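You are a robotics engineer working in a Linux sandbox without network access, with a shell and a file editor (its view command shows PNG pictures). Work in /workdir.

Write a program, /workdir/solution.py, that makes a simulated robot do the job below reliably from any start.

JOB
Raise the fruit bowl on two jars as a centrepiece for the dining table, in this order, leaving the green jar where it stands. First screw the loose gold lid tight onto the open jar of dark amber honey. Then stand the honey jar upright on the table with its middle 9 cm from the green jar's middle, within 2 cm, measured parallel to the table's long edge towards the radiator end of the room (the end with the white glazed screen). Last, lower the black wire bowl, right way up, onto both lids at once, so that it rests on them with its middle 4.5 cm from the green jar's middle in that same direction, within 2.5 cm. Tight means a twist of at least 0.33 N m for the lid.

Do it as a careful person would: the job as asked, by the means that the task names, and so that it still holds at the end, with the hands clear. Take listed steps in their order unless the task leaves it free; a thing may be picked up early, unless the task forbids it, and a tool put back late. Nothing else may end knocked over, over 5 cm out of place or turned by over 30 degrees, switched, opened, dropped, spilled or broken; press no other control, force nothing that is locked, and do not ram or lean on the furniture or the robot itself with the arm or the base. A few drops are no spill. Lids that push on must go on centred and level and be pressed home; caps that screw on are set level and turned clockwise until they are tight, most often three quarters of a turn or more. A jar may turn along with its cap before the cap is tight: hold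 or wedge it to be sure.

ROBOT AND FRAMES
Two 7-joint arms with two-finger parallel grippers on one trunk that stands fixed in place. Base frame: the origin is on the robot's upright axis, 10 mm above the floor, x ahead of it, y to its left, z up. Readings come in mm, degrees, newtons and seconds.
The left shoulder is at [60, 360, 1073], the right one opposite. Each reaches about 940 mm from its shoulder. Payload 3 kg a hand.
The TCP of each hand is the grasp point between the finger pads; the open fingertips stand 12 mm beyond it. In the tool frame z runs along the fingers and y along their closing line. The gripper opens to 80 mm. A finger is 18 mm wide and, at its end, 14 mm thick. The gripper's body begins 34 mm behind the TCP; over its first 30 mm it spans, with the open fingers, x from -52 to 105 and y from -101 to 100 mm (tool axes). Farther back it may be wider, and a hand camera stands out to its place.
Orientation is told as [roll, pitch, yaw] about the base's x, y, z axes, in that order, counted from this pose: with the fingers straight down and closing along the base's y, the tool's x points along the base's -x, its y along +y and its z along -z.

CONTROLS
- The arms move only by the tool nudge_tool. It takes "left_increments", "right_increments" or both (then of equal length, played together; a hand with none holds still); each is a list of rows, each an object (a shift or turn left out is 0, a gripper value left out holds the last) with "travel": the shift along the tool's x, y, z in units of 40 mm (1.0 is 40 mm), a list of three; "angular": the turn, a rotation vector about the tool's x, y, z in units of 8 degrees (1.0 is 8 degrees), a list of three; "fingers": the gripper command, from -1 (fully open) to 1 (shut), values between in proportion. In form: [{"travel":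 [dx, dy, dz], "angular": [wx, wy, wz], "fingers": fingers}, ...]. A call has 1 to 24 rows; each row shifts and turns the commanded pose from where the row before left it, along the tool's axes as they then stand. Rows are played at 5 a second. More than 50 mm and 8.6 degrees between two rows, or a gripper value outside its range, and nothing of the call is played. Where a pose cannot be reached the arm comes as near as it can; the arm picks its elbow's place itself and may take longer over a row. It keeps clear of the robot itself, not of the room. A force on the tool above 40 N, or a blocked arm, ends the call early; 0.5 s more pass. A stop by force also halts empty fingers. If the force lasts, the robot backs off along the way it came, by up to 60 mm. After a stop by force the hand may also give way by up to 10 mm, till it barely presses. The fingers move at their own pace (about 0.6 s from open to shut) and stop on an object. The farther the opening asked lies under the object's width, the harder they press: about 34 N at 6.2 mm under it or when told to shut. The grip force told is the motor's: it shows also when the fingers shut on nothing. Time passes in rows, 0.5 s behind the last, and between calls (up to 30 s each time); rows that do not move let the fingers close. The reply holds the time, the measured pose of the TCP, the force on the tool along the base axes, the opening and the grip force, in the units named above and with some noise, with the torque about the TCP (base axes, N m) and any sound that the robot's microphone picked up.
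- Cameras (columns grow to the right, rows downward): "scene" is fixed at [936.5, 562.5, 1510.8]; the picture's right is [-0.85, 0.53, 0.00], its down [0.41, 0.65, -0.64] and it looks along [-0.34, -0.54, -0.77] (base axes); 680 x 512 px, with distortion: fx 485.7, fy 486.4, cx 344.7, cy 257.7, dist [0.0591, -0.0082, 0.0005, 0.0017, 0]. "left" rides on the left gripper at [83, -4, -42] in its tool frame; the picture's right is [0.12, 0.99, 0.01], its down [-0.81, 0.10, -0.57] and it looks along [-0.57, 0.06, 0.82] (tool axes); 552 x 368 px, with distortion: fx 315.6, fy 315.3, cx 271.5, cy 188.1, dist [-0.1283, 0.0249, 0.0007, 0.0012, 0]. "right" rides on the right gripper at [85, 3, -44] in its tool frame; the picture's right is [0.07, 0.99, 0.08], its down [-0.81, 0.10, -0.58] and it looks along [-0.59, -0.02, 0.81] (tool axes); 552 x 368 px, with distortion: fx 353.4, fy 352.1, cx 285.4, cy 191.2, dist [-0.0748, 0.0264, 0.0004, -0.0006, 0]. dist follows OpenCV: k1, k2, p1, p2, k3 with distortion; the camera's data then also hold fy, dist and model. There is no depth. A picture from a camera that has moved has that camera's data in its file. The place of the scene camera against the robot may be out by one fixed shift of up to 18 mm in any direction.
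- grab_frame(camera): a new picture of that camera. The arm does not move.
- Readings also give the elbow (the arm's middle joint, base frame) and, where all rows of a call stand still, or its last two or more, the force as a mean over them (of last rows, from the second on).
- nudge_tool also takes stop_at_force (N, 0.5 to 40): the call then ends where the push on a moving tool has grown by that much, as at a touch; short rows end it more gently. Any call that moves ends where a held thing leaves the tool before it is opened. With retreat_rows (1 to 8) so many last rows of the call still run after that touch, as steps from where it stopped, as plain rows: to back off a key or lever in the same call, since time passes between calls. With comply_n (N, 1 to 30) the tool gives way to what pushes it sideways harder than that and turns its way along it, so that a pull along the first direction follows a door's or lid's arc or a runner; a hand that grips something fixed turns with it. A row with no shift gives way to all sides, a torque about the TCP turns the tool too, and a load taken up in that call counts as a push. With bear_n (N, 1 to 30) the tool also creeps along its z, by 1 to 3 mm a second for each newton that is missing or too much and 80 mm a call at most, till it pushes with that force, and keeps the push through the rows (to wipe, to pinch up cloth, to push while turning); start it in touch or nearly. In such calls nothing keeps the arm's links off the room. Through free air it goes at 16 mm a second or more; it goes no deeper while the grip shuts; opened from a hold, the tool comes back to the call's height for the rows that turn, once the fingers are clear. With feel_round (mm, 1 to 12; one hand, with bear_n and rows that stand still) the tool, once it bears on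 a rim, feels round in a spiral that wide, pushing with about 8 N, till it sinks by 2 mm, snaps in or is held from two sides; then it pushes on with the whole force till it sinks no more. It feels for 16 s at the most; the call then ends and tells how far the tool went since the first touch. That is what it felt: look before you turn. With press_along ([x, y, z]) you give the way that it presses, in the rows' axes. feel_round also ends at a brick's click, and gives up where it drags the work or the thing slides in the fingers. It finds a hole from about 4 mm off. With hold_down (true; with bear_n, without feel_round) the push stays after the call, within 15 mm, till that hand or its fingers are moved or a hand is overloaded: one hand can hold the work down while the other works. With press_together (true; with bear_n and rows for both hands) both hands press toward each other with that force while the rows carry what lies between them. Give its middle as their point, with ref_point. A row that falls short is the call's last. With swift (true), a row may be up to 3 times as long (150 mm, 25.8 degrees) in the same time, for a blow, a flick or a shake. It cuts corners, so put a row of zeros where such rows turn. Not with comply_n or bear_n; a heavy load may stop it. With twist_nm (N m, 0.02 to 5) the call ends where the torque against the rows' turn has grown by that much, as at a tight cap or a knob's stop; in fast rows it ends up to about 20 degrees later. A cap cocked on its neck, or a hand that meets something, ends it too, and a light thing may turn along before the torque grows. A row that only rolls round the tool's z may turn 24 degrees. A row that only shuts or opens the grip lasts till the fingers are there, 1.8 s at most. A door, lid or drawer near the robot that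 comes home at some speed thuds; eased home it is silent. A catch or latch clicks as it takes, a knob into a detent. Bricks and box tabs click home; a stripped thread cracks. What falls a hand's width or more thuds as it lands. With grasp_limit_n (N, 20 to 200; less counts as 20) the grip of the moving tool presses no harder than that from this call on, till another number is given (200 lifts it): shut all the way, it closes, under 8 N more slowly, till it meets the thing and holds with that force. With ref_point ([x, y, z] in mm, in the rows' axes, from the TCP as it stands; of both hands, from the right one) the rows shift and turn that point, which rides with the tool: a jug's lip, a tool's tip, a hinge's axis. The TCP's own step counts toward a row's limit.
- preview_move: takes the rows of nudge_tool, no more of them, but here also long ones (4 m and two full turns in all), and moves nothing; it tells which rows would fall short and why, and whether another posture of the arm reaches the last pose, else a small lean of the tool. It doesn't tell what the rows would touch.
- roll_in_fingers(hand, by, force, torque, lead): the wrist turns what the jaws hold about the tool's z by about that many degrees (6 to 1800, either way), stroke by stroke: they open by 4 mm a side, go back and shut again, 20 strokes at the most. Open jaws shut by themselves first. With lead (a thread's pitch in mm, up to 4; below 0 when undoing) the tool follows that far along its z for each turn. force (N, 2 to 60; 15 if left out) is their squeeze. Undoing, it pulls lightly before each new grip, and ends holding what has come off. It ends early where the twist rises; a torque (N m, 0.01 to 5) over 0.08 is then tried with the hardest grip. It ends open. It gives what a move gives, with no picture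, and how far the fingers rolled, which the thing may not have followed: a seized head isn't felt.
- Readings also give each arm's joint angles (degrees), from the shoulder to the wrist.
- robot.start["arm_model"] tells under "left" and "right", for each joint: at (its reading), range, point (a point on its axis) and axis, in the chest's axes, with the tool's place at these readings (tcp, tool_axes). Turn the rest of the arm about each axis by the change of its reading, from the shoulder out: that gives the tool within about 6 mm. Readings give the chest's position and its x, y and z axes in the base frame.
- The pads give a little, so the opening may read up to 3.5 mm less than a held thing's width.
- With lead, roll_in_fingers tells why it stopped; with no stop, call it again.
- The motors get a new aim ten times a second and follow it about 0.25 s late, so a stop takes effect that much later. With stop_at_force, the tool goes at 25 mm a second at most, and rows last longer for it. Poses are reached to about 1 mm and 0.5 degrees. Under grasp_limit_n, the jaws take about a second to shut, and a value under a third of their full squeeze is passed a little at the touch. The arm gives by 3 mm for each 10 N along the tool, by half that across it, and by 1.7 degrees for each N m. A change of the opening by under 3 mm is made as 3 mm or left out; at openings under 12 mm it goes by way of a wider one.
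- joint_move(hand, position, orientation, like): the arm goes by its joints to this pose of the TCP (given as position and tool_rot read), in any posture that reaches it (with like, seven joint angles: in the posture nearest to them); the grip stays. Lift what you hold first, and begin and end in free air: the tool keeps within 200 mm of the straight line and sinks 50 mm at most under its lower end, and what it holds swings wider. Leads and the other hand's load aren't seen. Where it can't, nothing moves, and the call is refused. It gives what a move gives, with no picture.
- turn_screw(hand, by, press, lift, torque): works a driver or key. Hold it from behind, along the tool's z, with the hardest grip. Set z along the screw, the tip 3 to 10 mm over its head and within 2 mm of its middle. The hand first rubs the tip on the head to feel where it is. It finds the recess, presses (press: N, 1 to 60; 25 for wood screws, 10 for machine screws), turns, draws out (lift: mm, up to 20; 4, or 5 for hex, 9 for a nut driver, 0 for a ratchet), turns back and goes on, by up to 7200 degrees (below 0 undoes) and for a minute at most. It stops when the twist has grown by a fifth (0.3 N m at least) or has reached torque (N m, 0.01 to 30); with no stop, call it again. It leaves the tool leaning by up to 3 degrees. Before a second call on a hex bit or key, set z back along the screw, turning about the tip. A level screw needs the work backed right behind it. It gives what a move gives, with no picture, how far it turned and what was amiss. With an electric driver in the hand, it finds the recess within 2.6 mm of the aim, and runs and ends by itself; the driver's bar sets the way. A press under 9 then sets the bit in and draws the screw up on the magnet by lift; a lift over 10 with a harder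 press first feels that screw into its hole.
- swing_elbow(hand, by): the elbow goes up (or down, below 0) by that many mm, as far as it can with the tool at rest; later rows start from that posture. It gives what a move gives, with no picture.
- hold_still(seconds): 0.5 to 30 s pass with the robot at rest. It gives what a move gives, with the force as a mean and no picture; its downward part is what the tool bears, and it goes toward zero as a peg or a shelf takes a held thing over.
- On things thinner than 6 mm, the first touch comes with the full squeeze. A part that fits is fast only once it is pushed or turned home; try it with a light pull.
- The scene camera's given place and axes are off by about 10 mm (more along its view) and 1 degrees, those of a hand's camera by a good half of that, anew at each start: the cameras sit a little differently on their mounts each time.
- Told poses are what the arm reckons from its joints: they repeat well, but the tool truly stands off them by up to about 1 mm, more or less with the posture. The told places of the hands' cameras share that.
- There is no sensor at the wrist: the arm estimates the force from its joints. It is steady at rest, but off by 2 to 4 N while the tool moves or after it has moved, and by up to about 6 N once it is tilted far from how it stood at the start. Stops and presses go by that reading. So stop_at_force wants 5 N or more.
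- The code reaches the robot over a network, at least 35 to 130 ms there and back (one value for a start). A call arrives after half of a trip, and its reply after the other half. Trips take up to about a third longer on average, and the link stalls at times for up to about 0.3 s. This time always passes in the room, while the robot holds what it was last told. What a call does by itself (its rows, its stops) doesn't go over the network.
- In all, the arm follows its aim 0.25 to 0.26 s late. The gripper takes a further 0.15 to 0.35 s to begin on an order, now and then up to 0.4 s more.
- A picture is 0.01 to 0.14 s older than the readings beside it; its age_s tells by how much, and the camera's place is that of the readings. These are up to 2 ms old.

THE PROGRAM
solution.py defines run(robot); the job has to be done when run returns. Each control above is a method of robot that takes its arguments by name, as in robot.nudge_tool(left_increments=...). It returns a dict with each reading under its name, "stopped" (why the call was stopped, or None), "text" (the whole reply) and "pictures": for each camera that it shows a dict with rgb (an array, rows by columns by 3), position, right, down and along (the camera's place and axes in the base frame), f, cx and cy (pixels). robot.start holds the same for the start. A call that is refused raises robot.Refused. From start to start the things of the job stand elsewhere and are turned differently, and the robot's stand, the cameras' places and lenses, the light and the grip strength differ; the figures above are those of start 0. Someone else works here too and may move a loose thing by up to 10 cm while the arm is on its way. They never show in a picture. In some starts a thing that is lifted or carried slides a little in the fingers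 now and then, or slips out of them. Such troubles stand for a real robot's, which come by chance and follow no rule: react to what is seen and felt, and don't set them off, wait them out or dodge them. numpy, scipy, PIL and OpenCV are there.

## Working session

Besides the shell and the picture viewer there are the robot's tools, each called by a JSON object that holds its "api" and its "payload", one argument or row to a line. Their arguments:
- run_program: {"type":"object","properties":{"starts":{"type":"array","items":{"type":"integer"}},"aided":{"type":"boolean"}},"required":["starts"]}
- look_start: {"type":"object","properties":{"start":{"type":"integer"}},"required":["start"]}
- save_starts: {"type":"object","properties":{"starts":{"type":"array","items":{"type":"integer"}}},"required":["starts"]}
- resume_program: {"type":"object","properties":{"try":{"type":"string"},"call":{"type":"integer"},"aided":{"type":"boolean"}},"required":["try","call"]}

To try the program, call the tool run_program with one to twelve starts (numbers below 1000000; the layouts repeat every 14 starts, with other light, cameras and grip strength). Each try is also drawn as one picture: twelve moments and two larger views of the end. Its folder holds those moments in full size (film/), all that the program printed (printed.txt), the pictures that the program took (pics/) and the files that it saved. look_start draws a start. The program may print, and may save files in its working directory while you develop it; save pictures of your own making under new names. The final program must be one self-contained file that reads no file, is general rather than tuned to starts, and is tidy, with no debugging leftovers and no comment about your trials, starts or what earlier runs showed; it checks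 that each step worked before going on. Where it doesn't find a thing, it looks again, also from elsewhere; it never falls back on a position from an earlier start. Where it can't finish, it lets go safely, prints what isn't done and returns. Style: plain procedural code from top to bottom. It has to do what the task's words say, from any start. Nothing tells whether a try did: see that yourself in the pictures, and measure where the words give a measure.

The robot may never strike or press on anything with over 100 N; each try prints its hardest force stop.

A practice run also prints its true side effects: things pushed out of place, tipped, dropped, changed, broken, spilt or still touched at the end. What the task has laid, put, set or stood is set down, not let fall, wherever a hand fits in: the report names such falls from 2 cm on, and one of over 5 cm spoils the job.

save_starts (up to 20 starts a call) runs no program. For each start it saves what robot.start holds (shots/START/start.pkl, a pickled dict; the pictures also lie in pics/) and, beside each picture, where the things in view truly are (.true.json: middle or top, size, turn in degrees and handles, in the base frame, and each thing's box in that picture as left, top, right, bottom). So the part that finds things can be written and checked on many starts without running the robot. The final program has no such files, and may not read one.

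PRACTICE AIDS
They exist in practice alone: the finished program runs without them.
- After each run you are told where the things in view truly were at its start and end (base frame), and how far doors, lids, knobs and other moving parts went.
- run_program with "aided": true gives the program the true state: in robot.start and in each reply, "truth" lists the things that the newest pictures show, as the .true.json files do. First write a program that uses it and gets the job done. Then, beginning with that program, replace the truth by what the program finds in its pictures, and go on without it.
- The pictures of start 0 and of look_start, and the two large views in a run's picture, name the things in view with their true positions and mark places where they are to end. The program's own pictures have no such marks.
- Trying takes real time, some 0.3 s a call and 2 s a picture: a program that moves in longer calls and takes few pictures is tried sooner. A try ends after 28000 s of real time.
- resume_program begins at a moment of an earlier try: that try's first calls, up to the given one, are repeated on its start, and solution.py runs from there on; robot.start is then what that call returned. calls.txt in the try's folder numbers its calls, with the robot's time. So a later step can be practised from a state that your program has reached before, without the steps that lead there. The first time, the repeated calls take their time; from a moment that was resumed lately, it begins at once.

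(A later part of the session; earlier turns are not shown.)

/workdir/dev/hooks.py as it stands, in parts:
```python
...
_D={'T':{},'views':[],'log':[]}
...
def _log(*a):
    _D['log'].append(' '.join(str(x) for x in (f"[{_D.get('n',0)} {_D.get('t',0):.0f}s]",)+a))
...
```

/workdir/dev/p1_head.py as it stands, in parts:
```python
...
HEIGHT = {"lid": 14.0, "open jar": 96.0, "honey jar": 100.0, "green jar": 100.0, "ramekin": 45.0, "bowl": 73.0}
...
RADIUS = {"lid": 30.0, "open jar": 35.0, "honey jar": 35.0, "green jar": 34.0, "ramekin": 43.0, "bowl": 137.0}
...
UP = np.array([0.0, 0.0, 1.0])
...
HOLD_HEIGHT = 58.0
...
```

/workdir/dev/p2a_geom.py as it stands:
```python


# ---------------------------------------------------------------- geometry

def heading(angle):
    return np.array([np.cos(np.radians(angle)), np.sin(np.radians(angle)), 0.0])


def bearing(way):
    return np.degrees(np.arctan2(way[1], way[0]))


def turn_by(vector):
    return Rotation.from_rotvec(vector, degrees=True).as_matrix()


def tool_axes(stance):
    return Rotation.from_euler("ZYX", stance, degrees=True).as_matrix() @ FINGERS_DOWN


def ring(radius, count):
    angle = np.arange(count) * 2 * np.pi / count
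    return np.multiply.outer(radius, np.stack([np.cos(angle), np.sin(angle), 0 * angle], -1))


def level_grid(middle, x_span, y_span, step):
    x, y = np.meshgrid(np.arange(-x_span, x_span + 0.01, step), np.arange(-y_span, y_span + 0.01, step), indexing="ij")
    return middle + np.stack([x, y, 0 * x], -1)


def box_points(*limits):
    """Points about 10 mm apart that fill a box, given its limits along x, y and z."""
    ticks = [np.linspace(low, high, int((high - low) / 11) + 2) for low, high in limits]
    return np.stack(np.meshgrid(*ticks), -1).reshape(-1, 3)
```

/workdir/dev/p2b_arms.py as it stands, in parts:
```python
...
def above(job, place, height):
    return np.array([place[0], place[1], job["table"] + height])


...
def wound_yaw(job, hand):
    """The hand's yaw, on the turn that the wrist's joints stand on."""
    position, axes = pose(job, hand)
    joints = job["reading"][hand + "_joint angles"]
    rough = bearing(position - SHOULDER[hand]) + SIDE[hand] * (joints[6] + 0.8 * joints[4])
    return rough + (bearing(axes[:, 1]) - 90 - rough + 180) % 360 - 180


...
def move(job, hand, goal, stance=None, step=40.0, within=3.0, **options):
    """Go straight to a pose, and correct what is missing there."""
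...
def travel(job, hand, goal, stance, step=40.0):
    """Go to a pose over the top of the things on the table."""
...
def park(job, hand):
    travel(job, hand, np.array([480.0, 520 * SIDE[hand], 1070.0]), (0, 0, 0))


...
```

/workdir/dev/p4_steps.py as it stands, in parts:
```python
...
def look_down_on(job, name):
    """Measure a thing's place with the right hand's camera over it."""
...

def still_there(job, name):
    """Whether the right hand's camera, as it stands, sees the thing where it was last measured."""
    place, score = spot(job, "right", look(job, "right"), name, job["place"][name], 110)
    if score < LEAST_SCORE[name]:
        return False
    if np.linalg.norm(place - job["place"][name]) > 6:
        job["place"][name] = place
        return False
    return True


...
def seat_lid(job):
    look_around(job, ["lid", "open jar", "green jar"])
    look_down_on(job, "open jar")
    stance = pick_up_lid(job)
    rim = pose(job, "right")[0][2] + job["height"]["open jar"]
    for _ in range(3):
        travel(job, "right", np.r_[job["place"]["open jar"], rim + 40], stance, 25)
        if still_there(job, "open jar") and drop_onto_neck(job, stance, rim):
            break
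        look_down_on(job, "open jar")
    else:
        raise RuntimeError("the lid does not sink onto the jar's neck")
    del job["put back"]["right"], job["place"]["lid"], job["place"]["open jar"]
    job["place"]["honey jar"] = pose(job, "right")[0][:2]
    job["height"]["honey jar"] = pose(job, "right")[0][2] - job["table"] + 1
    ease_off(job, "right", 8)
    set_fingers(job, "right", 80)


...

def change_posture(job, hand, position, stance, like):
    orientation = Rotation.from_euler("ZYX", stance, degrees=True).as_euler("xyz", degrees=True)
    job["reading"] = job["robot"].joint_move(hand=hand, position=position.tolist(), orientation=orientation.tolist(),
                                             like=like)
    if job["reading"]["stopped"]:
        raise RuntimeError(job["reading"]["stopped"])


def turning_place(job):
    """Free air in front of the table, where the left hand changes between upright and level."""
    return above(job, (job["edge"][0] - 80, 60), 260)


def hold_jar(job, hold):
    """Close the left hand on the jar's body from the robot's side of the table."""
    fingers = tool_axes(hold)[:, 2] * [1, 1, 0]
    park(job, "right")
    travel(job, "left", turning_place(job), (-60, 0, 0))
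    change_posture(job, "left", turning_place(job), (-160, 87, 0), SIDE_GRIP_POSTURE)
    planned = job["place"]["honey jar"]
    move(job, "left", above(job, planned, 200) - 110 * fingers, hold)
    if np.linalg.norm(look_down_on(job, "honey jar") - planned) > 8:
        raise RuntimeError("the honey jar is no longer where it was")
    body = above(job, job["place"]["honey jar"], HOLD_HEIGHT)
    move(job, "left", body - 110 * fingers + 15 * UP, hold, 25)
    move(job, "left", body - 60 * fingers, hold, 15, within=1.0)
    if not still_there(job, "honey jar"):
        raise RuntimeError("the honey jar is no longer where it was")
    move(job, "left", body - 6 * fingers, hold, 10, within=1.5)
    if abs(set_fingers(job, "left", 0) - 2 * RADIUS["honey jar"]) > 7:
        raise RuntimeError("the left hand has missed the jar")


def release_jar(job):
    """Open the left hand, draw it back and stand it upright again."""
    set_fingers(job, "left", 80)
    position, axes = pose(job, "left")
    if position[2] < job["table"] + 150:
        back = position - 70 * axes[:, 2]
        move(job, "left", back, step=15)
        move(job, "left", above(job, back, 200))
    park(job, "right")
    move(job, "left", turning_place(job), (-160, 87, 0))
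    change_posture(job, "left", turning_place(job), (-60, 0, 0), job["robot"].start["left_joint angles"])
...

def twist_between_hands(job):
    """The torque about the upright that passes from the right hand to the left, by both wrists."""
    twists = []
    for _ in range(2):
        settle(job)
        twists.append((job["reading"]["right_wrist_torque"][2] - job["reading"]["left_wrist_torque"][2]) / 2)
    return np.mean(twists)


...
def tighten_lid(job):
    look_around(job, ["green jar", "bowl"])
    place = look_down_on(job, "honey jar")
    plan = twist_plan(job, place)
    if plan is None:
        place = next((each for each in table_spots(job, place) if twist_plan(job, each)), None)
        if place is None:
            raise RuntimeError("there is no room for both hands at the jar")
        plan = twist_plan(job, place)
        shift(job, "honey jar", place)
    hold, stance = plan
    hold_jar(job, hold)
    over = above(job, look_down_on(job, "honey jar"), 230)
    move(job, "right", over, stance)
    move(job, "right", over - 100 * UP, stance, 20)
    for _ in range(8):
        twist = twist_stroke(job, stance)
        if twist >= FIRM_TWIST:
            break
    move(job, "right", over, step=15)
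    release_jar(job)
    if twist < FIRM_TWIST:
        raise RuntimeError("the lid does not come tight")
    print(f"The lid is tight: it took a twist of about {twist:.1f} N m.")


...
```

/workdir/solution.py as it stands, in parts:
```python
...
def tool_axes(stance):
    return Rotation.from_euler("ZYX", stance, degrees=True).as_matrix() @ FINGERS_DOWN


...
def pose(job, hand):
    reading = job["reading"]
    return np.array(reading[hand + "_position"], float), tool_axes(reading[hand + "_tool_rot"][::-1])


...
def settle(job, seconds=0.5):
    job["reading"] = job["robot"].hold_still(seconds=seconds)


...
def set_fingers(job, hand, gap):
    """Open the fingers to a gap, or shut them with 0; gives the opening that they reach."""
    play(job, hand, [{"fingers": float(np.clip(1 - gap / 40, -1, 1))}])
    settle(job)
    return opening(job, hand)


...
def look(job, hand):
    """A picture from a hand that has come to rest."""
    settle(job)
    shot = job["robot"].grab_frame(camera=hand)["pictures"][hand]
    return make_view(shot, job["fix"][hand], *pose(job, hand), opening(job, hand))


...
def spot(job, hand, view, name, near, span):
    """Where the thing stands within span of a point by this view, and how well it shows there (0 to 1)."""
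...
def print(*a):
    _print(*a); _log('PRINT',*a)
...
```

```bash
cd /workdir && cat dev/p3_vision.py dev/hooks.py dev/build.sh
```

```text
# ---------------------------------------------------------------- cameras

def mounted(shot, fix):
    """A shot with its camera's place and axes put right by fix: a shift and a turn in the camera's axes."""
    axes = np.column_stack([shot["right"], shot["down"], shot["along"]])
    return dict(shot, at=shot["position"] + axes @ fix[:3], axes=axes @ turn_by(fix[3:6]))


def project(view, points):
    """The pixels of points, and which of them lie in the picture and are not behind a finger."""
    local = (points - view["at"]) @ view["axes"]
    depth = np.maximum(local[..., 2], 1e-3)
    x, y = np.clip(local[..., 0] / depth, -1.4, 1.4), np.clip(local[..., 1] / depth, -1.1, 1.1)
    k1, k2, p1, p2, k3 = view.get("dist", np.zeros(5))
    r2 = x * x + y * y
    gain = 1 + r2 * (k1 + r2 * (k2 + r2 * k3))
    u = view["cx"] + view["f"] * (x * gain + 2 * p1 * x * y + p2 * (r2 + 2 * x * x))
    v = view["cy"] + view.get("fy", view["f"]) * (y * gain + p1 * (r2 + 2 * y * y) + 2 * p2 * x * y)
    rows, columns = view["free"].shape
    seen = view["free"][np.clip(v, 0, rows - 1).astype(int), np.clip(u, 0, columns - 1).astype(int)] > 0
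    return np.stack([u, v], -1), seen & (local[..., 2] > 5)


def sample(image, pixels):
    return cv2.remap(image, pixels.astype(np.float32), None, cv2.INTER_LINEAR, borderMode=cv2.BORDER_REPLICATE)


def blank_out(view, points):
    """Mark the outline of these points as not to be used."""
    outline = cv2.convexHull(project(view, points.reshape(-1, 3))[0].astype(np.int32))
    cv2.fillConvexPoly(view["free"], outline, 0)


def make_view(shot, fix, position, axes, opening):
    view = mounted(shot, fix)
    view["free"] = np.pad(np.ones(np.array(shot["rgb"].shape[:2]) - 6, np.uint8), 3)
    for side in (-1, 1):
        finger = box_points((-11, 11), (opening / 2 - 2, opening / 2 + 22), (-15, FINGERTIP + 2)) * [1, side, 1]
        blank_out(view, position + finger @ axes.T)
    return view


def look(job, hand):
    """A picture from a hand that has come to rest."""
    settle(job)
    shot = job["robot"].grab_frame(camera=hand)["pictures"][hand]
    return make_view(shot, job["fix"][hand], *pose(job, hand), opening(job, hand))


def look_at(job, hand, point, distance, yaw, pitch):
    """Aim a hand's camera at a point from that distance, or as nearly so as the arm reaches."""
    lens, along = job["mount"][hand]
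    stance = (yaw, pitch, 0)
    position = point - tool_axes(stance) @ (lens + distance * along)
    while not within_reach(hand, position, stance):
        position[:2] += 0.01 * (SHOULDER[hand] - position)[:2]
    travel(job, hand, position, stance)
    return look(job, hand)


def match_patch(patch, area):
    """How far from the middle of area the patch lies, and how sure that is by direction; or None."""
    score = cv2.matchTemplate(area, patch, cv2.TM_CCOEFF_NORMED)
    a, b = np.unravel_index(score.argmax(), score.shape)
    if score[a, b] < 0.85 or min(a, b) == 0 or max(a, b) == len(score) - 1:
        return None
    s = score[a - 1:a + 2, b - 1:b + 2].astype(float)
    cross = (s[0, 2] + s[2, 0] - s[2, 2] - s[0, 0]) / 4
    bend = np.array([[2 * s[1, 1] - s[2, 1] - s[0, 1], cross], [cross, 2 * s[1, 1] - s[1, 2] - s[1, 0]]])
    if np.linalg.eigvalsh(bend)[0] < 0.004:
        return None
    peak = [a, b] + np.linalg.solve(bend, [(s[2, 1] - s[0, 1]) / 2, (s[1, 2] - s[1, 0]) / 2])
    return peak - len(score) // 2, np.linalg.cholesky(bend / np.trace(bend)).T


def match_table(views, middle, height, reach):
    """Marks on the table that two views share: mark number, both views' numbers, both rays, weight."""
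    grid = level_grid([middle[0], middle[1], height], 250, 300, 1.0)
    half, span = 14, 14 + reach
    maps = []
    for view in views:
        pixels, seen = project(view, grid)
        grey = np.sqrt(sample(view["rgb"].astype(np.float32).mean(2), pixels))
        seen &= np.linalg.norm(grid - view["at"], axis=-1) < 2.2 * (view["at"][2] - height)
        usable = cv2.erode(seen.astype(np.uint8), np.ones((2 * half + 3, 2 * half + 3), np.uint8))
        detail = cv2.GaussianBlur(grey, (0, 0), 1.2) - cv2.GaussianBlur(grey, (0, 0), 5)
        maps.append((detail, np.pad(usable[span:-span, span:-span], span)))
    pairs, mark = [], 0
    for i, (first, usable) in enumerate(maps):
        corners = cv2.goodFeaturesToTrack(first, 120, 0.004, 12, mask=usable, blockSize=11)
        for c, r in [] if corners is None else corners[:, 0].astype(int):
            mark += 1
            for j, (second, shown) in enumerate(maps):
                if j == i or not shown[r, c]:
                    continue
                match = match_patch(first[r - half:r + half + 1, c - half:c + half + 1],
                                    second[r - span:r + span + 1, c - span:c + span + 1])
                if match:
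                    ray = (grid[r, c] - views[i]["at"]) @ views[i]["axes"]
                    other_ray = (grid[r, c] + [*match[0], 0] - views[j]["at"]) @ views[j]["axes"]
                    pairs.append((mark, (i, j), (ray, other_ray), match[1]))
    if len(pairs) < 60:
        raise RuntimeError("the cameras see too little of the table")
    return [np.array(column) for column in zip(*pairs)]


def table_misfit(guess, shots, matches, trust, flatness):
    """How badly the rays to each mark miss each other, if each mark may stand a little off the level."""
    mark, numbers, rays, weight = matches
    views = [mounted(shot, guess) for shot in shots]
    at = np.array([view["at"] for view in views])[numbers]
    way = np.einsum("nkij,nkj->nki", np.array([view["axes"] for view in views])[numbers], rays)
    way = way[..., :2] / way[..., 2:]
    hit = at[..., :2] + way * (guess[6] - at[..., 2:])
    gap = np.einsum("nij,nj->ni", weight, hit[:, 0] - hit[:, 1])
    slope = np.einsum("nij,nj->ni", weight, way[:, 0] - way[:, 1])
    stiffness = np.bincount(mark, trust * (slope * slope).sum(1)) + flatness
    rise = -np.bincount(mark, trust * (gap * slope).sum(1)) / stiffness
    return np.r_[(gap + slope * rise[mark, None]).ravel(), rise * flatness ** 0.5, guess[:3] / 20, guess[3:6] / 2]


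def solve_mount(shots, middle, height):
    """The fix of a camera's mount that makes its shots agree, and the level of the marks in them."""
    guess = np.r_[np.zeros(6), height]
    for reach in (24, 8, 5):
        matches = match_table([mounted(shot, guess) for shot in shots], middle, guess[6], reach)
        trust = np.ones(len(matches[0]))
        for scale, flatness in ((reach / 5, 1.0), (reach / 10, 0.2), (reach / 16, 0.03), (reach / 20, 0.03)):
            data = (shots, matches, trust, flatness)
            guess = least_squares(table_misfit, guess, args=data, loss="cauchy", f_scale=scale, max_nfev=25).x
            error = np.linalg.norm(table_misfit(guess, *data)[:2 * len(trust)].reshape(-1, 2), axis=1)
            trust = 1 / (1 + (error / scale / 2) ** 2)
    if np.median(error) > 0.7:
        raise RuntimeError("a hand's pictures do not agree with each other")
    return guess[:6], guess[6]


# ---------------------------------------------------------------- finding things in pictures

def tints(rgb):
    """Green against red, blue against green, and brightness, as logarithms."""
    red, green, blue = np.moveaxis(np.log(rgb.astype(np.float32) + 8), -1, 0)
    return np.stack([green - red, blue - green, np.maximum(red, green)], -1)


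def colour_map(view, colour, wood):
    """From 0 to 1, how well each pixel has the colour, judged against that of the table's wood."""
    greener, bluer, brighter = np.moveaxis(tints(cv2.blur(view["rgb"], (3, 3))) - wood, -1, 0)
    tests = {"gold": ((-bluer - 0.1) / 0.2, (greener + 0.3) / 0.15, (0.45 - greener) / 0.15),
             "amber": ((-greener - 0.35) / 0.3, (-brighter - 0.15) / 0.3),
             "green": ((greener - 0.4) / 0.15, (0.6 - bluer) / 0.2),
             "white": ((bluer - 0.15) / 0.2, (greener - 0.05) / 0.1, (brighter + 0.7) / 0.3),
             "black": ((-brighter - 0.9) / 0.4, (greener + 0.4) / 0.2, (bluer + 0.1) / 0.2)}[colour]
    return np.clip(np.min(tests, axis=0), 0, 1).astype(np.float32)


def edge_map(view, blur):
    """Each pixel's edge direction as cosine and sine of twice its angle, faded where the edge is weak."""
    smooth = cv2.GaussianBlur(np.sqrt(view["rgb"].astype(np.float32) + 4), (0, 0), 0.9)
    dy, dx = np.gradient(smooth, axis=(0, 1))
    strength = (dx * dx + dy * dy).sum(-1, keepdims=True) + 0.15
    return cv2.GaussianBlur(np.stack([(dx * dx - dy * dy).sum(-1), 2 * (dx * dy).sum(-1)], -1) / strength, (0, 0), blur)


def outline_score(view, edges, rings):
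    """From -1 to 1, how well edges run along each of these rings, as far as it is in view."""
    pixels, seen = project(view, rings)
    way = np.roll(pixels, -1, 1) - np.roll(pixels, 1, 1)
    angle = 2 * np.arctan2(way[..., 1], way[..., 0])
    edge = sample(edges, pixels)
    along = -edge[..., 0] * np.cos(angle) - edge[..., 1] * np.sin(angle)
    return (along * seen).sum(1) / np.maximum(seen.sum(1), 0.55 * seen.shape[1])


def thing_scores(view, name, tops, wood, blur):
    """How well the thing's rim and its colour show with the middle of its top at each of these points."""
    edges, colours = edge_map(view, blur), colour_map(view, COLOUR[name], wood)
    depth = {"open jar": 30.0, "bowl": HEIGHT["bowl"]}.get(name, 0.0)
    disc = np.vstack([ring(9, 5), ring(17, 8), ring(23, 11)]) - depth * UP
    # The bowl is told by its spokes, which cross a ring where the others' rims run along it.
    rim, sign = (ring(88, 72) - 64 * UP, -1) if name == "bowl" else (ring(RIM[name], 72), 1)
    outline, colour = [], []
    for part in np.array_split(tops[:, None], len(tops) // 8000 + 1):
        pixels, seen = project(view, part + disc)
        colour.append((sample(colours, pixels) * seen).sum(1) / np.maximum(seen.sum(1), len(disc) / 2))
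        outline.append(np.zeros(len(part)))
        likely = colour[-1] > 0.15
        if likely.any():
            outline[-1][likely] = sign * outline_score(view, edges, part[likely] + rim)
    return np.maximum(np.concatenate(outline), 0), np.concatenate(colour)


def spot(job, hand, view, name, near, span):
    """Where the thing stands within span of a point by this view, and how well it shows there (0 to 1)."""
    best = np.array([near[0], near[1], job["table"] + job["height"][name] - 1])
    pixel = np.linalg.norm(best - view["at"]) / view["f"]
    for reach, step, blur in ((span, 2.0, max(1.0, 1.5 / pixel)), (2.5, 0.25, max(0.8, 0.6 / pixel))):
        tops = level_grid(best, min(reach, 260), reach, step).reshape(-1, 3)
        outline, colour = thing_scores(view, name, tops, job["wood"][hand], blur)
        inward = (tops[:, :2] - job["edge"]) @ job["inward"]
        score = outline * np.minimum(colour / 0.7, 1) * (inward > 0) * (inward < 400)
        best = tops[score.argmax()]
    return best[:2], score.max()


def centre_of_mouth(view, top):
    """The middle of the open jar's mouth seen from above, about which its glass rings are roundest."""
    image = cv2.GaussianBlur(np.sqrt(view["rgb"].astype(np.float32)), (0, 0), 0.7)
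    rings = ring(RIM["open jar"] + np.arange(-5.5, 4.5, 0.4), 72)
    for reach, step in ((4.9, 0.7), (0.6, 0.15)):
        tops = level_grid(top, reach, reach, step).reshape(-1, 3)
        steps = np.array([np.diff(sample(image, project(view, point + rings)[0]), axis=0) for point in tops])
        top = tops[(np.tanh(steps / 0.3).mean(2) ** 2).mean((1, 2)).argmax()]
    return top[:2]


def bowl_hoops(bowl, count):
    """Points on the bowl's hoops; bowl is the middle of its foot, its lean about x and y, and its scale."""
    hoops = np.array([ring(radius, count) + height * UP for radius, height, _ in BOWL_HOOPS])
    return bowl[:3] + bowl[5] * hoops @ turn_by([bowl[3], bowl[4], 0]).T


def wires_near(view, hoops, reach):
    """For each hoop point, the dark wire within reach that runs its way: pixel, normal and whether found."""
    grey = cv2.GaussianBlur(np.log(view["rgb"].max(2).astype(np.float32) + 20), (0, 0), 0.6)
    wires, normals, found = [], [], []
    for hoop, (_, _, thickness) in zip(hoops, BOWL_HOOPS):
        pixels, seen = project(view, hoop)
        way = np.roll(pixels, -1, 0) - np.roll(pixels, 1, 0)
        normal = way[:, ::-1] * [1, -1] / (np.linalg.norm(way, axis=1, keepdims=True) + 1e-9)
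        scale = view["f"] / np.maximum((hoop - view["at"]) @ view["axes"][:, 2], 20)
        offsets = np.linspace(-reach, reach, 61)
        across = pixels[:, None] + offsets[:, None] * (scale[:, None] * normal)[:, None]
        beside = (np.maximum(0.8 * thickness * scale, 2.0)[:, None] * normal)[:, None]
        one, middle, other = (cv2.blur(sample(grey, across + side * beside), (1, 7)) for side in (-1, 0, 1))
        darker = np.minimum(one, other) - middle
        best = (darker * (1 - 0.4 * (offsets / reach) ** 2)).argmax(1)
        each = np.arange(len(hoop))
        wires.append(across[each, best])
        normals.append(normal / scale[:, None])
        found.append(seen & (darker[each, best] > 0.1))
    return np.array(wires), np.array(normals), np.array(found)


def bowl_misfit(bowl, views, sightings):
    """How far, in mm, the wires that were found lie off the hoops."""
    hoops = bowl_hoops(bowl, 360)
    return np.concatenate([((project(view, hoops)[0] - wires) * normals).sum(-1)[found]
                           for view, (wires, normals, found) in zip(views, sightings)])


def fit_bowl(views, guess, slack):
    """The bowl's pose by its wires, about slack from the guess, and the share of its hoops that lies on wire."""
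    bowl = guess
    for reach in (22, 15, 10, 6, 3, 2):
        sightings = [wires_near(view, bowl_hoops(bowl, 360), reach) for view in views]
        bowl = least_squares(lambda trial: np.r_[bowl_misfit(trial, views, sightings), (trial - guess) / slack],
                             bowl, bounds=(guess - slack, guess + slack), x_scale=slack, loss="cauchy",
                             f_scale=reach / 6, max_nfev=25).x
    in_view = sum(project(view, bowl_hoops(bowl, 360))[1].sum() for view in views)
    return bowl, (abs(bowl_misfit(bowl, views, sightings)) < 1.2).sum() / max(in_view, 250)


def find_table_edge(views, height):
    """A point on the table's near long edge and the direction from it into the table."""
    angles = np.radians(np.arange(-25, 25, 0.2))
    offsets, lengths = np.arange(330.0, 720.0, 2.0), np.arange(-500.0, 600.0, 20.0)
    warmth = [cv2.GaussianBlur(-tints(view["rgb"])[..., :2].sum(-1), (0, 0), 1.0) for view in views]
    scores = np.zeros((len(angles), len(offsets) - 4))
    for k, angle in enumerate(angles):
        x, y = np.broadcast_arrays(offsets[:, None] - lengths * np.sin(angle), lengths * np.cos(angle))
        for view, warm in zip(views, warmth):
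            pixels, seen = project(view, np.stack([x, y, np.full(x.shape, height)], -1))
            values = sample(warm, pixels)
            scores[k] += (np.clip(values[4:] - values[:-4], -1.5, 1.5) * (seen[4:] & seen[:-4])).sum(1)
    k, n = np.unravel_index(scores.argmax(), scores.shape)
    if scores[k, n] < 15:
        raise RuntimeError("the table's edge is not to be seen")
    return np.array([offsets[n + 2], 0.0]), heading(np.degrees(angles[k]))[:2]


# ==== development hooks ====
import pickle as _pk, time as _tm
np.set_printoptions(precision=1, suppress=True, linewidth=200)
_D={'T':{},'views':[],'log':[]}
_TN={'lid':'lid','open jar':'honey jar','honey jar':'honey jar','green jar':'jar of pesto','ramekin':'ramekin','bowl':'wire fruit bowl'}
def _log(*a):
    _D['log'].append(' '.join(str(x) for x in (f"[{_D.get('n',0)} {_D.get('t',0):.0f}s]",)+a))
_print=print
def print(*a):
    _print(*a); _log('PRINT',*a)
def _tr(*names):
    return ' '.join(f"{n[:4]}{np.array(_D['T'][n]['centre']).astype(int)}t{_D['T'][n]['tilt']}y{_D['T'][n]['yaw']:.0f}" for n in names if n in _D['T'])
class _R:
    def __init__(s,r): s.r=r; s.start=r.start; s.Refused=r.Refused
    def __getattr__(s,k):
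        def f(**kw):
            r=getattr(s.r,k)(**kw); _D['n']=_D.get('n',0)+1; _D['t']=r.get('time',_D.get('t',0))
            for t in r.get('truth') or []: _D['T'][t['name']]=t
            ex=[l for l in r['text'].split('\n') if not l.startswith(('time:','left_','right_','chest','right joints allow','left joints allow','taken','stops so far'))]
            if ex: _log('  >>',k,ex)
            return r
        return f
def _wrap(name,after):
    g=globals(); f=g[name]
    def w(*a,**k):
        r=f(*a,**k); after(r,*a,**k); return r
    w.__name__=name; g[name]=w
def _a_look(v,job,hand):
    v['id']=len(_D['views']); _D['views'].append((hand,v,dict(_D['T']),_D['n'],pose(job,hand),opening(job,hand))); _D['job']=job
def _a_spot(r,job,hand,view,name,near,span):
    t=_D['T'].get(_TN[name])
    if span<300 or r[1]>LEAST_SCORE[name]: _log('spot',hand,'v%d'%view['id'],name,r[0],'%.2f'%r[1],'err',(r[0]-t['centre'][:2]) if t else '')
_wrap('look',_a_look); _wrap('spot',_a_spot)
_wrap('centre_of_mouth',lambda r,v,t:_log('mouth',r,_tr('honey jar')))
_wrap('solve_mount',lambda r,*a:_log('mount',r[0],'level %.1f'%r[1],_D['T'].get('dining table',{}).get('top')))
_wrap('find_table_edge',lambda r,*a:_log('edge',r[0],'%.1f'%bearing(r[1]),_D['T'].get('dining table',{}).get('yaw')))
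_wrap('press',lambda r,job,h,f:_log('press',pose(job,h)[0],'F',push_force(job,h)))
_wrap('take',lambda r,job,n,s:_log('take',n,r,s,opening(job,'right'),job['reading']['right_grasp_force']))
_wrap('drop_onto_neck',lambda r,job,*a:_log('neck',r,pose(job,'right')[0]))
_wrap('feel_lid_height',lambda r,job:_log('lidtop %.1f'%r,_tr('lid','honey jar')))
_wrap('twist_between_hands',lambda r,job:_D.setdefault('tw',[]).append(round(float(r),2)))
_wrap('twist_stroke',lambda r,job,s:_log('stroke %.2f'%r,np.array(s),_D.pop('tw')))
_wrap('fit_bowl',lambda r,vs,*a:_log('bowl','v%d'%vs[0]['id'],r[0][:5],'%.3f %.2f'%(r[0][5],r[1]),_tr('wire fruit bowl')))
_wrap('shift',lambda r,job,n,g:_log('shifted',n,g))
_wrap('stand_honey_jar',lambda r,job:_log('stood',_tr('lid','honey jar','jar of pesto')))
_run=run
def run(robot):
    try: _run(_R(robot))
    finally:
        open('log.txt','w').write('\n'.join(_D['log'])+'\n')
        j={k:v for k,v in _D.get('job',{}).items() if k not in('robot','reading')}
        _pk.dump(([(h,{k:(cv2.imencode('.png',x)[1] if k=='free' else x) for k,x in v.items() if k!='rgb'},*r) for h,v,*r in _D['views']],j),open('data.pkl','wb'))
#!/bin/bash
cd /workdir; cat dev/p1_head.py dev/p2a_geom.py dev/p2b_arms.py dev/p3_vision.py dev/p4_steps.py > solution.py
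[ "$1" = final ] || cat dev/hooks.py >> solution.py
python3 -m py_compile solution.py
```

```bash
cd /workdir && ls runs/014_start34 runs/014_start34/film && sed -n 138,150p runs/014_start34/calls.txt | cut -c1-300 && cat dev/kin.py
```

```text
runs/014_start34:
calls.txt
data.pkl
film
film.png
log.txt
pics
printed.txt
solution.py

runs/014_start34/film:
00_0s.png
01_28s.png
02_53s.png
03_83s.png
04_105s.png
05_132s.png
06_155s.png
07_197s.png
08_251s.png
09_320s.png
10_380s.png
11_470s.png
138 197.1 s grab_frame
139 202.3 s nudge_tool
140 203.4 s hold_still
141 203.4 s grab_frame
142 208.7 s nudge_tool
143 211.9 s nudge_tool
144 214.9 s joint_move
145 216.6 s nudge_tool
146 221.6 s nudge_tool
147 222.3 s nudge_tool
148 223.1 s nudge_tool
149 224.1 s hold_still
150 224.9 s nudge_tool
import pickle,numpy as np
from scipy.spatial.transform import Rotation as Rot
from scipy.optimize import least_squares
np.set_printoptions(precision=1,suppress=True,linewidth=200)
M=pickle.load(open('/workdir/shots/0/start.pkl','rb'))['arm_model']
def fk(h,q):
    m=M[h]; R=np.eye(3); t=np.zeros(3); pts=[]
    for a,p,q0,qi in zip(m['axis'],m['point'],m['at'],q):
        a=np.array(a);p=np.array(p); pts.append(R@p+t+[0,0,1073])
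        Ri=Rot.from_rotvec(a/np.linalg.norm(a)*np.radians(qi-q0)).as_matrix()
        t=t+R@(p-Ri@p); R=R@Ri
    return R@np.array(m['tcp'])+t+[0,0,1073], R@np.array(m['tool_axes']).T, np.array(pts)
def ik(h,p,R,q0):
    lo,hi=np.array(M[h]['range']).T
    def f(q):
        a,b,_=fk(h,q); return np.r_[a-p,200*Rot.from_matrix(b.T@R).as_rotvec(),0.5*((q-(lo+hi)/2)/(hi-lo)*2)**3,0.002*q[2]]
    s=least_squares(f,np.clip(q0,lo+1,hi-1),bounds=(lo,hi)); return s.x,np.linalg.norm(s.fun[:6])
def side(head,pitch=3):
    a,b=np.radians([head,pitch]); z=np.array([np.cos(a)*np.cos(b),np.sin(a)*np.cos(b),-np.sin(b)]); y=np.array([np.sin(a),-np.cos(a),0]); return np.c_[np.cross(y,z),y,z]
if __name__=='__main__':
  for p in ([600,-100,790],[600,-250,790],[620,50,790],[520,-100,850]):
    for head in (15,0,-20,-40,-70,-90):
        for j5 in (-100,100):
            q,e=ik('left',np.array(p),side(head),[50,30,0,100,j5,70,-100])
            if e<1: print(p,head,q,'elbow',fk('left',q)[2][3],'wrist',fk('left',q)[2][4])
```

View /workdir/runs/014_start34/film.png

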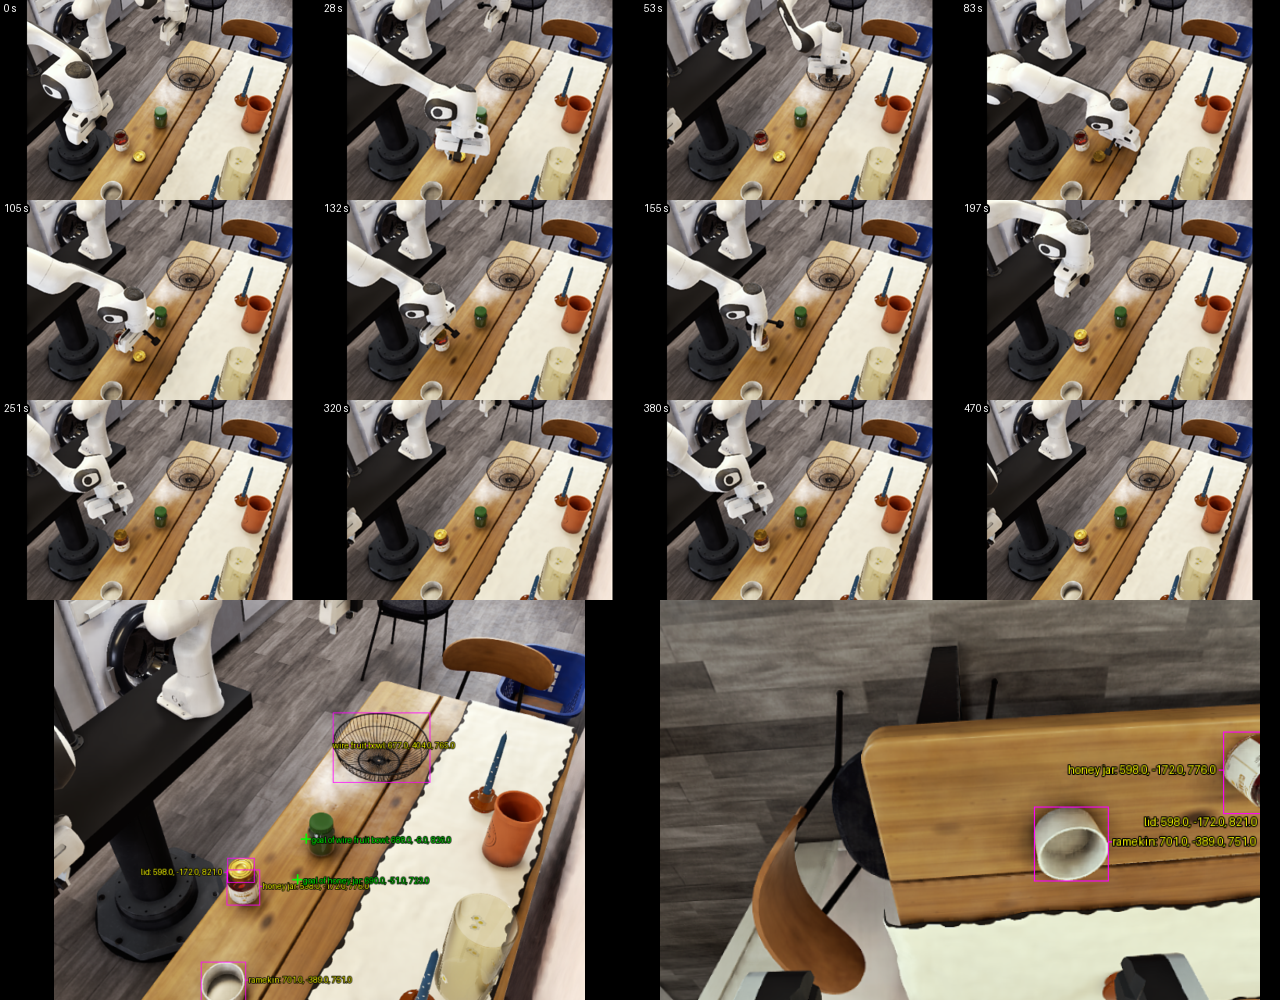

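```bash
cd /workdir && cat > dev/e20.py <<'EOF'

def run(robot):
    np.set_printoptions(precision=0, suppress=True, linewidth=200)
    job = {"robot": robot, "reading": robot.start, "table": 728.0, "height": dict(HEIGHT), "place": {}}
    def show(t):
        r=job['reading']; print(t, np.array(r['left_position']), np.array(r['left_tool_rot']), np.array(r['left_joint angles']), np.array(r['left_elbow']), 'wy %.0f'%wound_yaw(job,'left'), [l for l in r['text'].split('\n') if 'reach' in l], flush=True)
    park(job,'right'); park(job,'left'); show('park')
    for place,way in (((598,-172),-5),((560,-283),-12),((680,20),11),((540,0),3)):
        f=heading(way)
        try:
            p=above(job,place,230)-130*f
            travel(job,'left',np.array([480,100,1000.]),(way-180,0,0)); show('up')
            move(job,'left',p,(way-180,87,0)); show('level')
            move(job,'left',p-60*UP,(way-180,87,0)); show('lower')
            move(job,'left',p,(way-180,87,0)); show('level')
            move(job,'left',np.array([480,100,1000.]),(way-180,0,0)); show('up')
            park(job,'left'); show('park')
        except RuntimeError as e:
            print(e); show('fail')
    print(robot.start['arm_model']['left']['range'])
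EOF
cat dev/p1_head.py dev/p2a_geom.py dev/p2b_arms.py dev/e20.py > solution.py
```

```text
(no output)
```

{"api": "run_program", "payload": {
  "starts": [34],
  "aided": true
}}

```text
start 34: the program ran to its end; ended at 80 s after 29 calls; force stops 0; side effects: none; picture: runs/015_start34/film.png
truly, at the start (base frame, mm): honey jar middle [594.0, -171.0, 776.0], turned 81.0 degrees; dining table top [678.0, 87.0, 728.0], turned -178.0 degrees; wire fruit bowl middle [677.0, 404.0, 765.0], turned -174.0 degrees; ramekin middle [701.0, -389.0, 751.0], turned 137.0 degrees; lid middle [700.0, -182.0, 735.0], turned -178.0 degrees; jar of pesto middle [686.0, 39.0, 778.0], turned -178.0 degrees
truly, at the end (base frame, mm): honey jar middle [594.0, -171.0, 776.0], turned 81.0 degrees; dining table top [678.0, 87.0, 728.0], turned -178.0 degrees; wire fruit bowl middle [677.0, 404.0, 765.0], turned -174.0 degrees; ramekin middle [701.0, -389.0, 751.0], turned 137.0 degrees
  958.] [ -0.  87. 175.] [  58.   28.    8.  118. -116.   74.  -32.] [ 167.  168. 1315.] wy -185 []
up [ 480.  100. 1000.] [  0.   0. 174.] [  34.   -4.   -3.  135.   -0.   49. -154.] [ 112.  329. 1394.] wy -186 []
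park [ 479.  520. 1071.] [0. 0. 0.] [-10. -17. -11. 137.  -4.  60. -18.] [  43.  372. 1399.] wy 0 []
up [ 479.  100. 1000.] [ -0.  -0. 168.] [  35.   -4.   -3.  134.   -0.   50. -160.] [ 113.  329. 1394.] wy -192 []
level [ 434. -255.  958.] [  1.  87. 169.] [  64.   35.    7.  106. -116.   71.  -36.] [ 158.  132. 1285.] wy -192 []
lower [ 431. -256.  898.] [ -5.  87. 162.] [  65.   42.    6.  104. -118.   73.  -33.] [ 165.  108. 1253.] wy -192 []
level [ 433. -256.  957.] [  4.  87. 172.] [  64.   35.    7.  106. -116.   71.  -36.] [ 158.  131. 1285.] wy -192 []
up [ 479.  100. 1000.] [  0.   0. 168.] [  33.   -4.   -2.  135.    0.   49. -161.] [ 110.  330. 1394.] wy -192 []
park [ 481.  521. 1070.] [ 0. -0.  0.] [-11. -17.  -9. 137.  -3.  60. -18.] [  44.  370. 1399.] wy 0 []
up [ 478.  100. 1000.] [   0.    0. -169.] [  31.   -4.    1.  135.    0.   49. -137.] [ 110.  328. 1394.] wy -169 []
level [552.  -5. 958.] [   4.   87. -166.] [  42.   22.   10.  128. -114.   77.  -29.] [ 195.  219. 1335.] wy -169 []
lower [552.  -4. 898.] [  -7.   87. -176.] [  45.   31.    8.  125. -116.   80.  -24.] [ 217.  188. 1302.] wy -169 []
level [552.  -5. 958.] [   2.   87. -167.] [  44.   22.    8.  128. -114.   76.  -29.] [ 192.  216. 1335.] wy -169 []
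up [ 480.  100. 1000.] [   0.    0. -169.] [  30.   -4.    2.  134.    0.   49. -138.] [ 111.  328. 1394.] wy -169 []
park [ 478.  520. 1072.] [ 0. -0.  0.] [-12. -17.  -9. 137.  -3.  60. -18.] [  41.  369. 1399.] wy 0 []
up [480.  99. 999.] [  -0.    0. -177.] [  32.   -4.    0.  134.   -0.   50. -145.] [ 113.  327. 1394.] wy -177 []
level [410.  -8. 959.] [  13.   87. -164.] [  36.   13.   31.  145. -110.   85.  -24.] [ 146.  244. 1366.] wy -177 []
lower [410.  -6. 898.] [  -3.   87. -180.] [  38.   24.   29.  142. -113.   92.  -19.] [ 189.  207. 1331.] wy -177 []
level [411.  -7. 957.] [ -5.  87. 178.] [  36.   13.   30.  145. -110.   85.  -25.] [ 148.  243. 1365.] wy -177 []
up [ 480.  100. 1000.] [   0.    0. -178.] [  30.   -4.    2.  135.    0.   49. -146.] [ 111.  328. 1394.] wy -178 []
park [ 479.  521. 1071.] [-0.  0.  0.] [-13. -17.  -8. 137.  -3.  60. -18.] [  43.  368. 1399.] wy 0 []
[[-164.0, 164.0], [-99.0, 99.0], [-164.0, 164.0], [6.0, 174.0], [-164.0, 164.0], [-33.0, 179.0], [-209.0, 119.0]]
```

```bash
cd /workdir && python3 - <<'EOF'
import re
s=open('dev/p4_steps.py').read()
a=s.index('def change_posture'); b=s.index('def twist_between_hands')
s=s[:a]+'''def turning_place(job):
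    """Free air in front of the table, where the left hand changes between upright and level."""
    return above(job, (job["edge"][0] - 60, 100), 270)


def hold_jar(job, hold):
    """Close the left hand on the jar's body from the robot's side of the table."""
    fingers = tool_axes(hold)[:, 2] * [1, 1, 0]
    body = above(job, job["place"]["honey jar"], HOLD_HEIGHT)
    park(job, "right")
    travel(job, "left", turning_place(job), (hold[0], 0, 0))
    for back, rise, step in ((115, 150, 40), (75, 25, 20)):
        move(job, "left", body - back * fingers + rise * UP, hold, step)
        if not still_there(job, "left", "honey jar"):
            raise RuntimeError("the honey jar is no longer where it was")
    move(job, "left", body - 55 * fingers, hold, 15, within=1.0)
    move(job, "left", body - 6 * fingers, hold, 5, within=1.5, stop_at_force=12)
    if abs(set_fingers(job, "left", 0) - 2 * RADIUS["honey jar"]) > 7:
        raise RuntimeError("the left hand has missed the jar")


def release_jar(job):
    """Open the left hand, draw it back and stand it upright again."""
    set_fingers(job, "left", 80)
    park(job, "right")
    position, axes = pose(job, "left")
    if position[2] < job["table"] + 150:
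        back = position - 70 * axes[:, 2]
        move(job, "left", back, step=15)
        move(job, "left", above(job, back, 210))
    move(job, "left", turning_place(job), (wound_yaw(job, "left"), 0, 0))
    park(job, "left")


'''+s[b:]
s=s.replace('''def still_there(job, name):
    """Whether the right hand's camera, as it stands, sees the thing where it was last measured."""
    place, score = spot(job, "right", look(job, "right"), name, job["place"][name], 110)''','''def still_there(job, hand, name):
    """Whether a hand's camera, as it stands, sees the thing where it was last measured."""
    place, score = spot(job, hand, look(job, hand), name, job["place"][name], 110)''')
s=s.replace('still_there(job, name)','still_there(job, "right", name)').replace('still_there(job, "open jar")','still_there(job, "right", "open jar")')
s=s.replace('''    over = above(job, look_down_on(job, "honey jar"), 230)
    move(job, "right", over, stance)
    move(job, "right", over - 100 * UP, stance, 20)
''','''    over = above(job, job["place"]["honey jar"], 230)
    move(job, "right", over + 70 * UP, stance)
    move(job, "right", over - 70 * UP, stance, 20)
    if not still_there(job, "right", "honey jar"):
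        raise RuntimeError("the honey jar has shifted in the left hand")
    move(job, "right", over - 105 * UP, stance, 20, within=1.0)
''')
open('dev/p4_steps.py','w').write(s)
h=open('dev/p1_head.py').read()
h=re.sub(r'SIDE_GRIP_POSTURE.*\n','',h)
open('dev/p1_head.py','w').write(h)
k=open('dev/hooks.py').read()
k=k.replace('''_run=run
''','''_attempt=attempt
def attempt(job,step):
    import copy,base64
    res=globals().get('_RESUME')
    if res and not _D.get('resumed'):
        name,n,snap=_pk.loads(base64.b64decode(res))
        if step.__name__!=name: return True
        job.update(snap); _D['resumed']=1; _D['n']=n; settle(job)
    _D.setdefault('snaps',{})[step.__name__]=(_D.get('n',0),copy.deepcopy({k:v for k,v in job.items() if k not in('robot','reading')}))
    _log('STEP',step.__name__)
    return _attempt(job,step)
_run=run
''')
k=k.replace("""        j={k:v""","""        _pk.dump(_D.get('snaps'),open('snaps.pkl','wb'))
        j={k:v""")
k=k.replace("s.start=r.start;","s.start=_pk.loads(__import__('base64').b64decode(_START)) if '_START' in globals() else r.start;")
open('dev/hooks.py','w').write(k)
open('dev/resume.py','w').write('''import sys,pickle,base64,subprocess
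subprocess.run(['/workdir/dev/build.sh'])
n,snap=pickle.load(open(sys.argv[1]+'/snaps.pkl','rb'))[sys.argv[2]]
st=pickle.load(open('/workdir/shots/0/start.pkl','rb'))
st['pictures']={k:{a:b for a,b in v.items() if a!='rgb'} for k,v in st['pictures'].items()}
open('/workdir/solution.py','a').write('\\n_RESUME=%r\\n_START=%r\\n'%(base64.b64encode(pickle.dumps((sys.argv[2],n,snap))),base64.b64encode(pickle.dumps(st))))
print('resume at call',n)
''')
EOF
dev/build.sh
```

```text
(no output)
```

{"api": "run_program", "payload": {
  "starts": [34],
  "aided": true
}}

```text
start 34: the program ran to its end; ended at 560 s after 383 calls; force stops 0; side effects: none; picture: runs/016_start34/film.png
truly, at the start (base frame, mm): honey jar middle [594.0, -171.0, 776.0], turned 81.0 degrees; dining table top [678.0, 87.0, 728.0], turned -178.0 degrees; wire fruit bowl middle [677.0, 404.0, 765.0], turned -174.0 degrees; ramekin middle [701.0, -389.0, 751.0], turned 137.0 degrees; lid middle [700.0, -182.0, 735.0], turned -178.0 degrees; jar of pesto middle [686.0, 39.0, 778.0], turned -178.0 degrees
truly, at the end (base frame, mm): honey jar middle [690.0, -51.0, 776.0], turned 32.0 degrees; wire fruit bowl middle [688.0, 3.0, 865.0], turned -164.0 degrees; ramekin middle [701.0, -389.0, 751.0], turned 137.0 degrees
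tighten_lid: the honey jar has shifted in the left hand
The lid is tight: it took a twist of about 0.8 N m.
The honey jar stands 1 mm from its place.
The honey jar stands 1 mm from its place.
[688.8   2.9 829.5   0.6   0.3   1. ] [688.9  -6. ] 828.6
The centrepiece stands.
```

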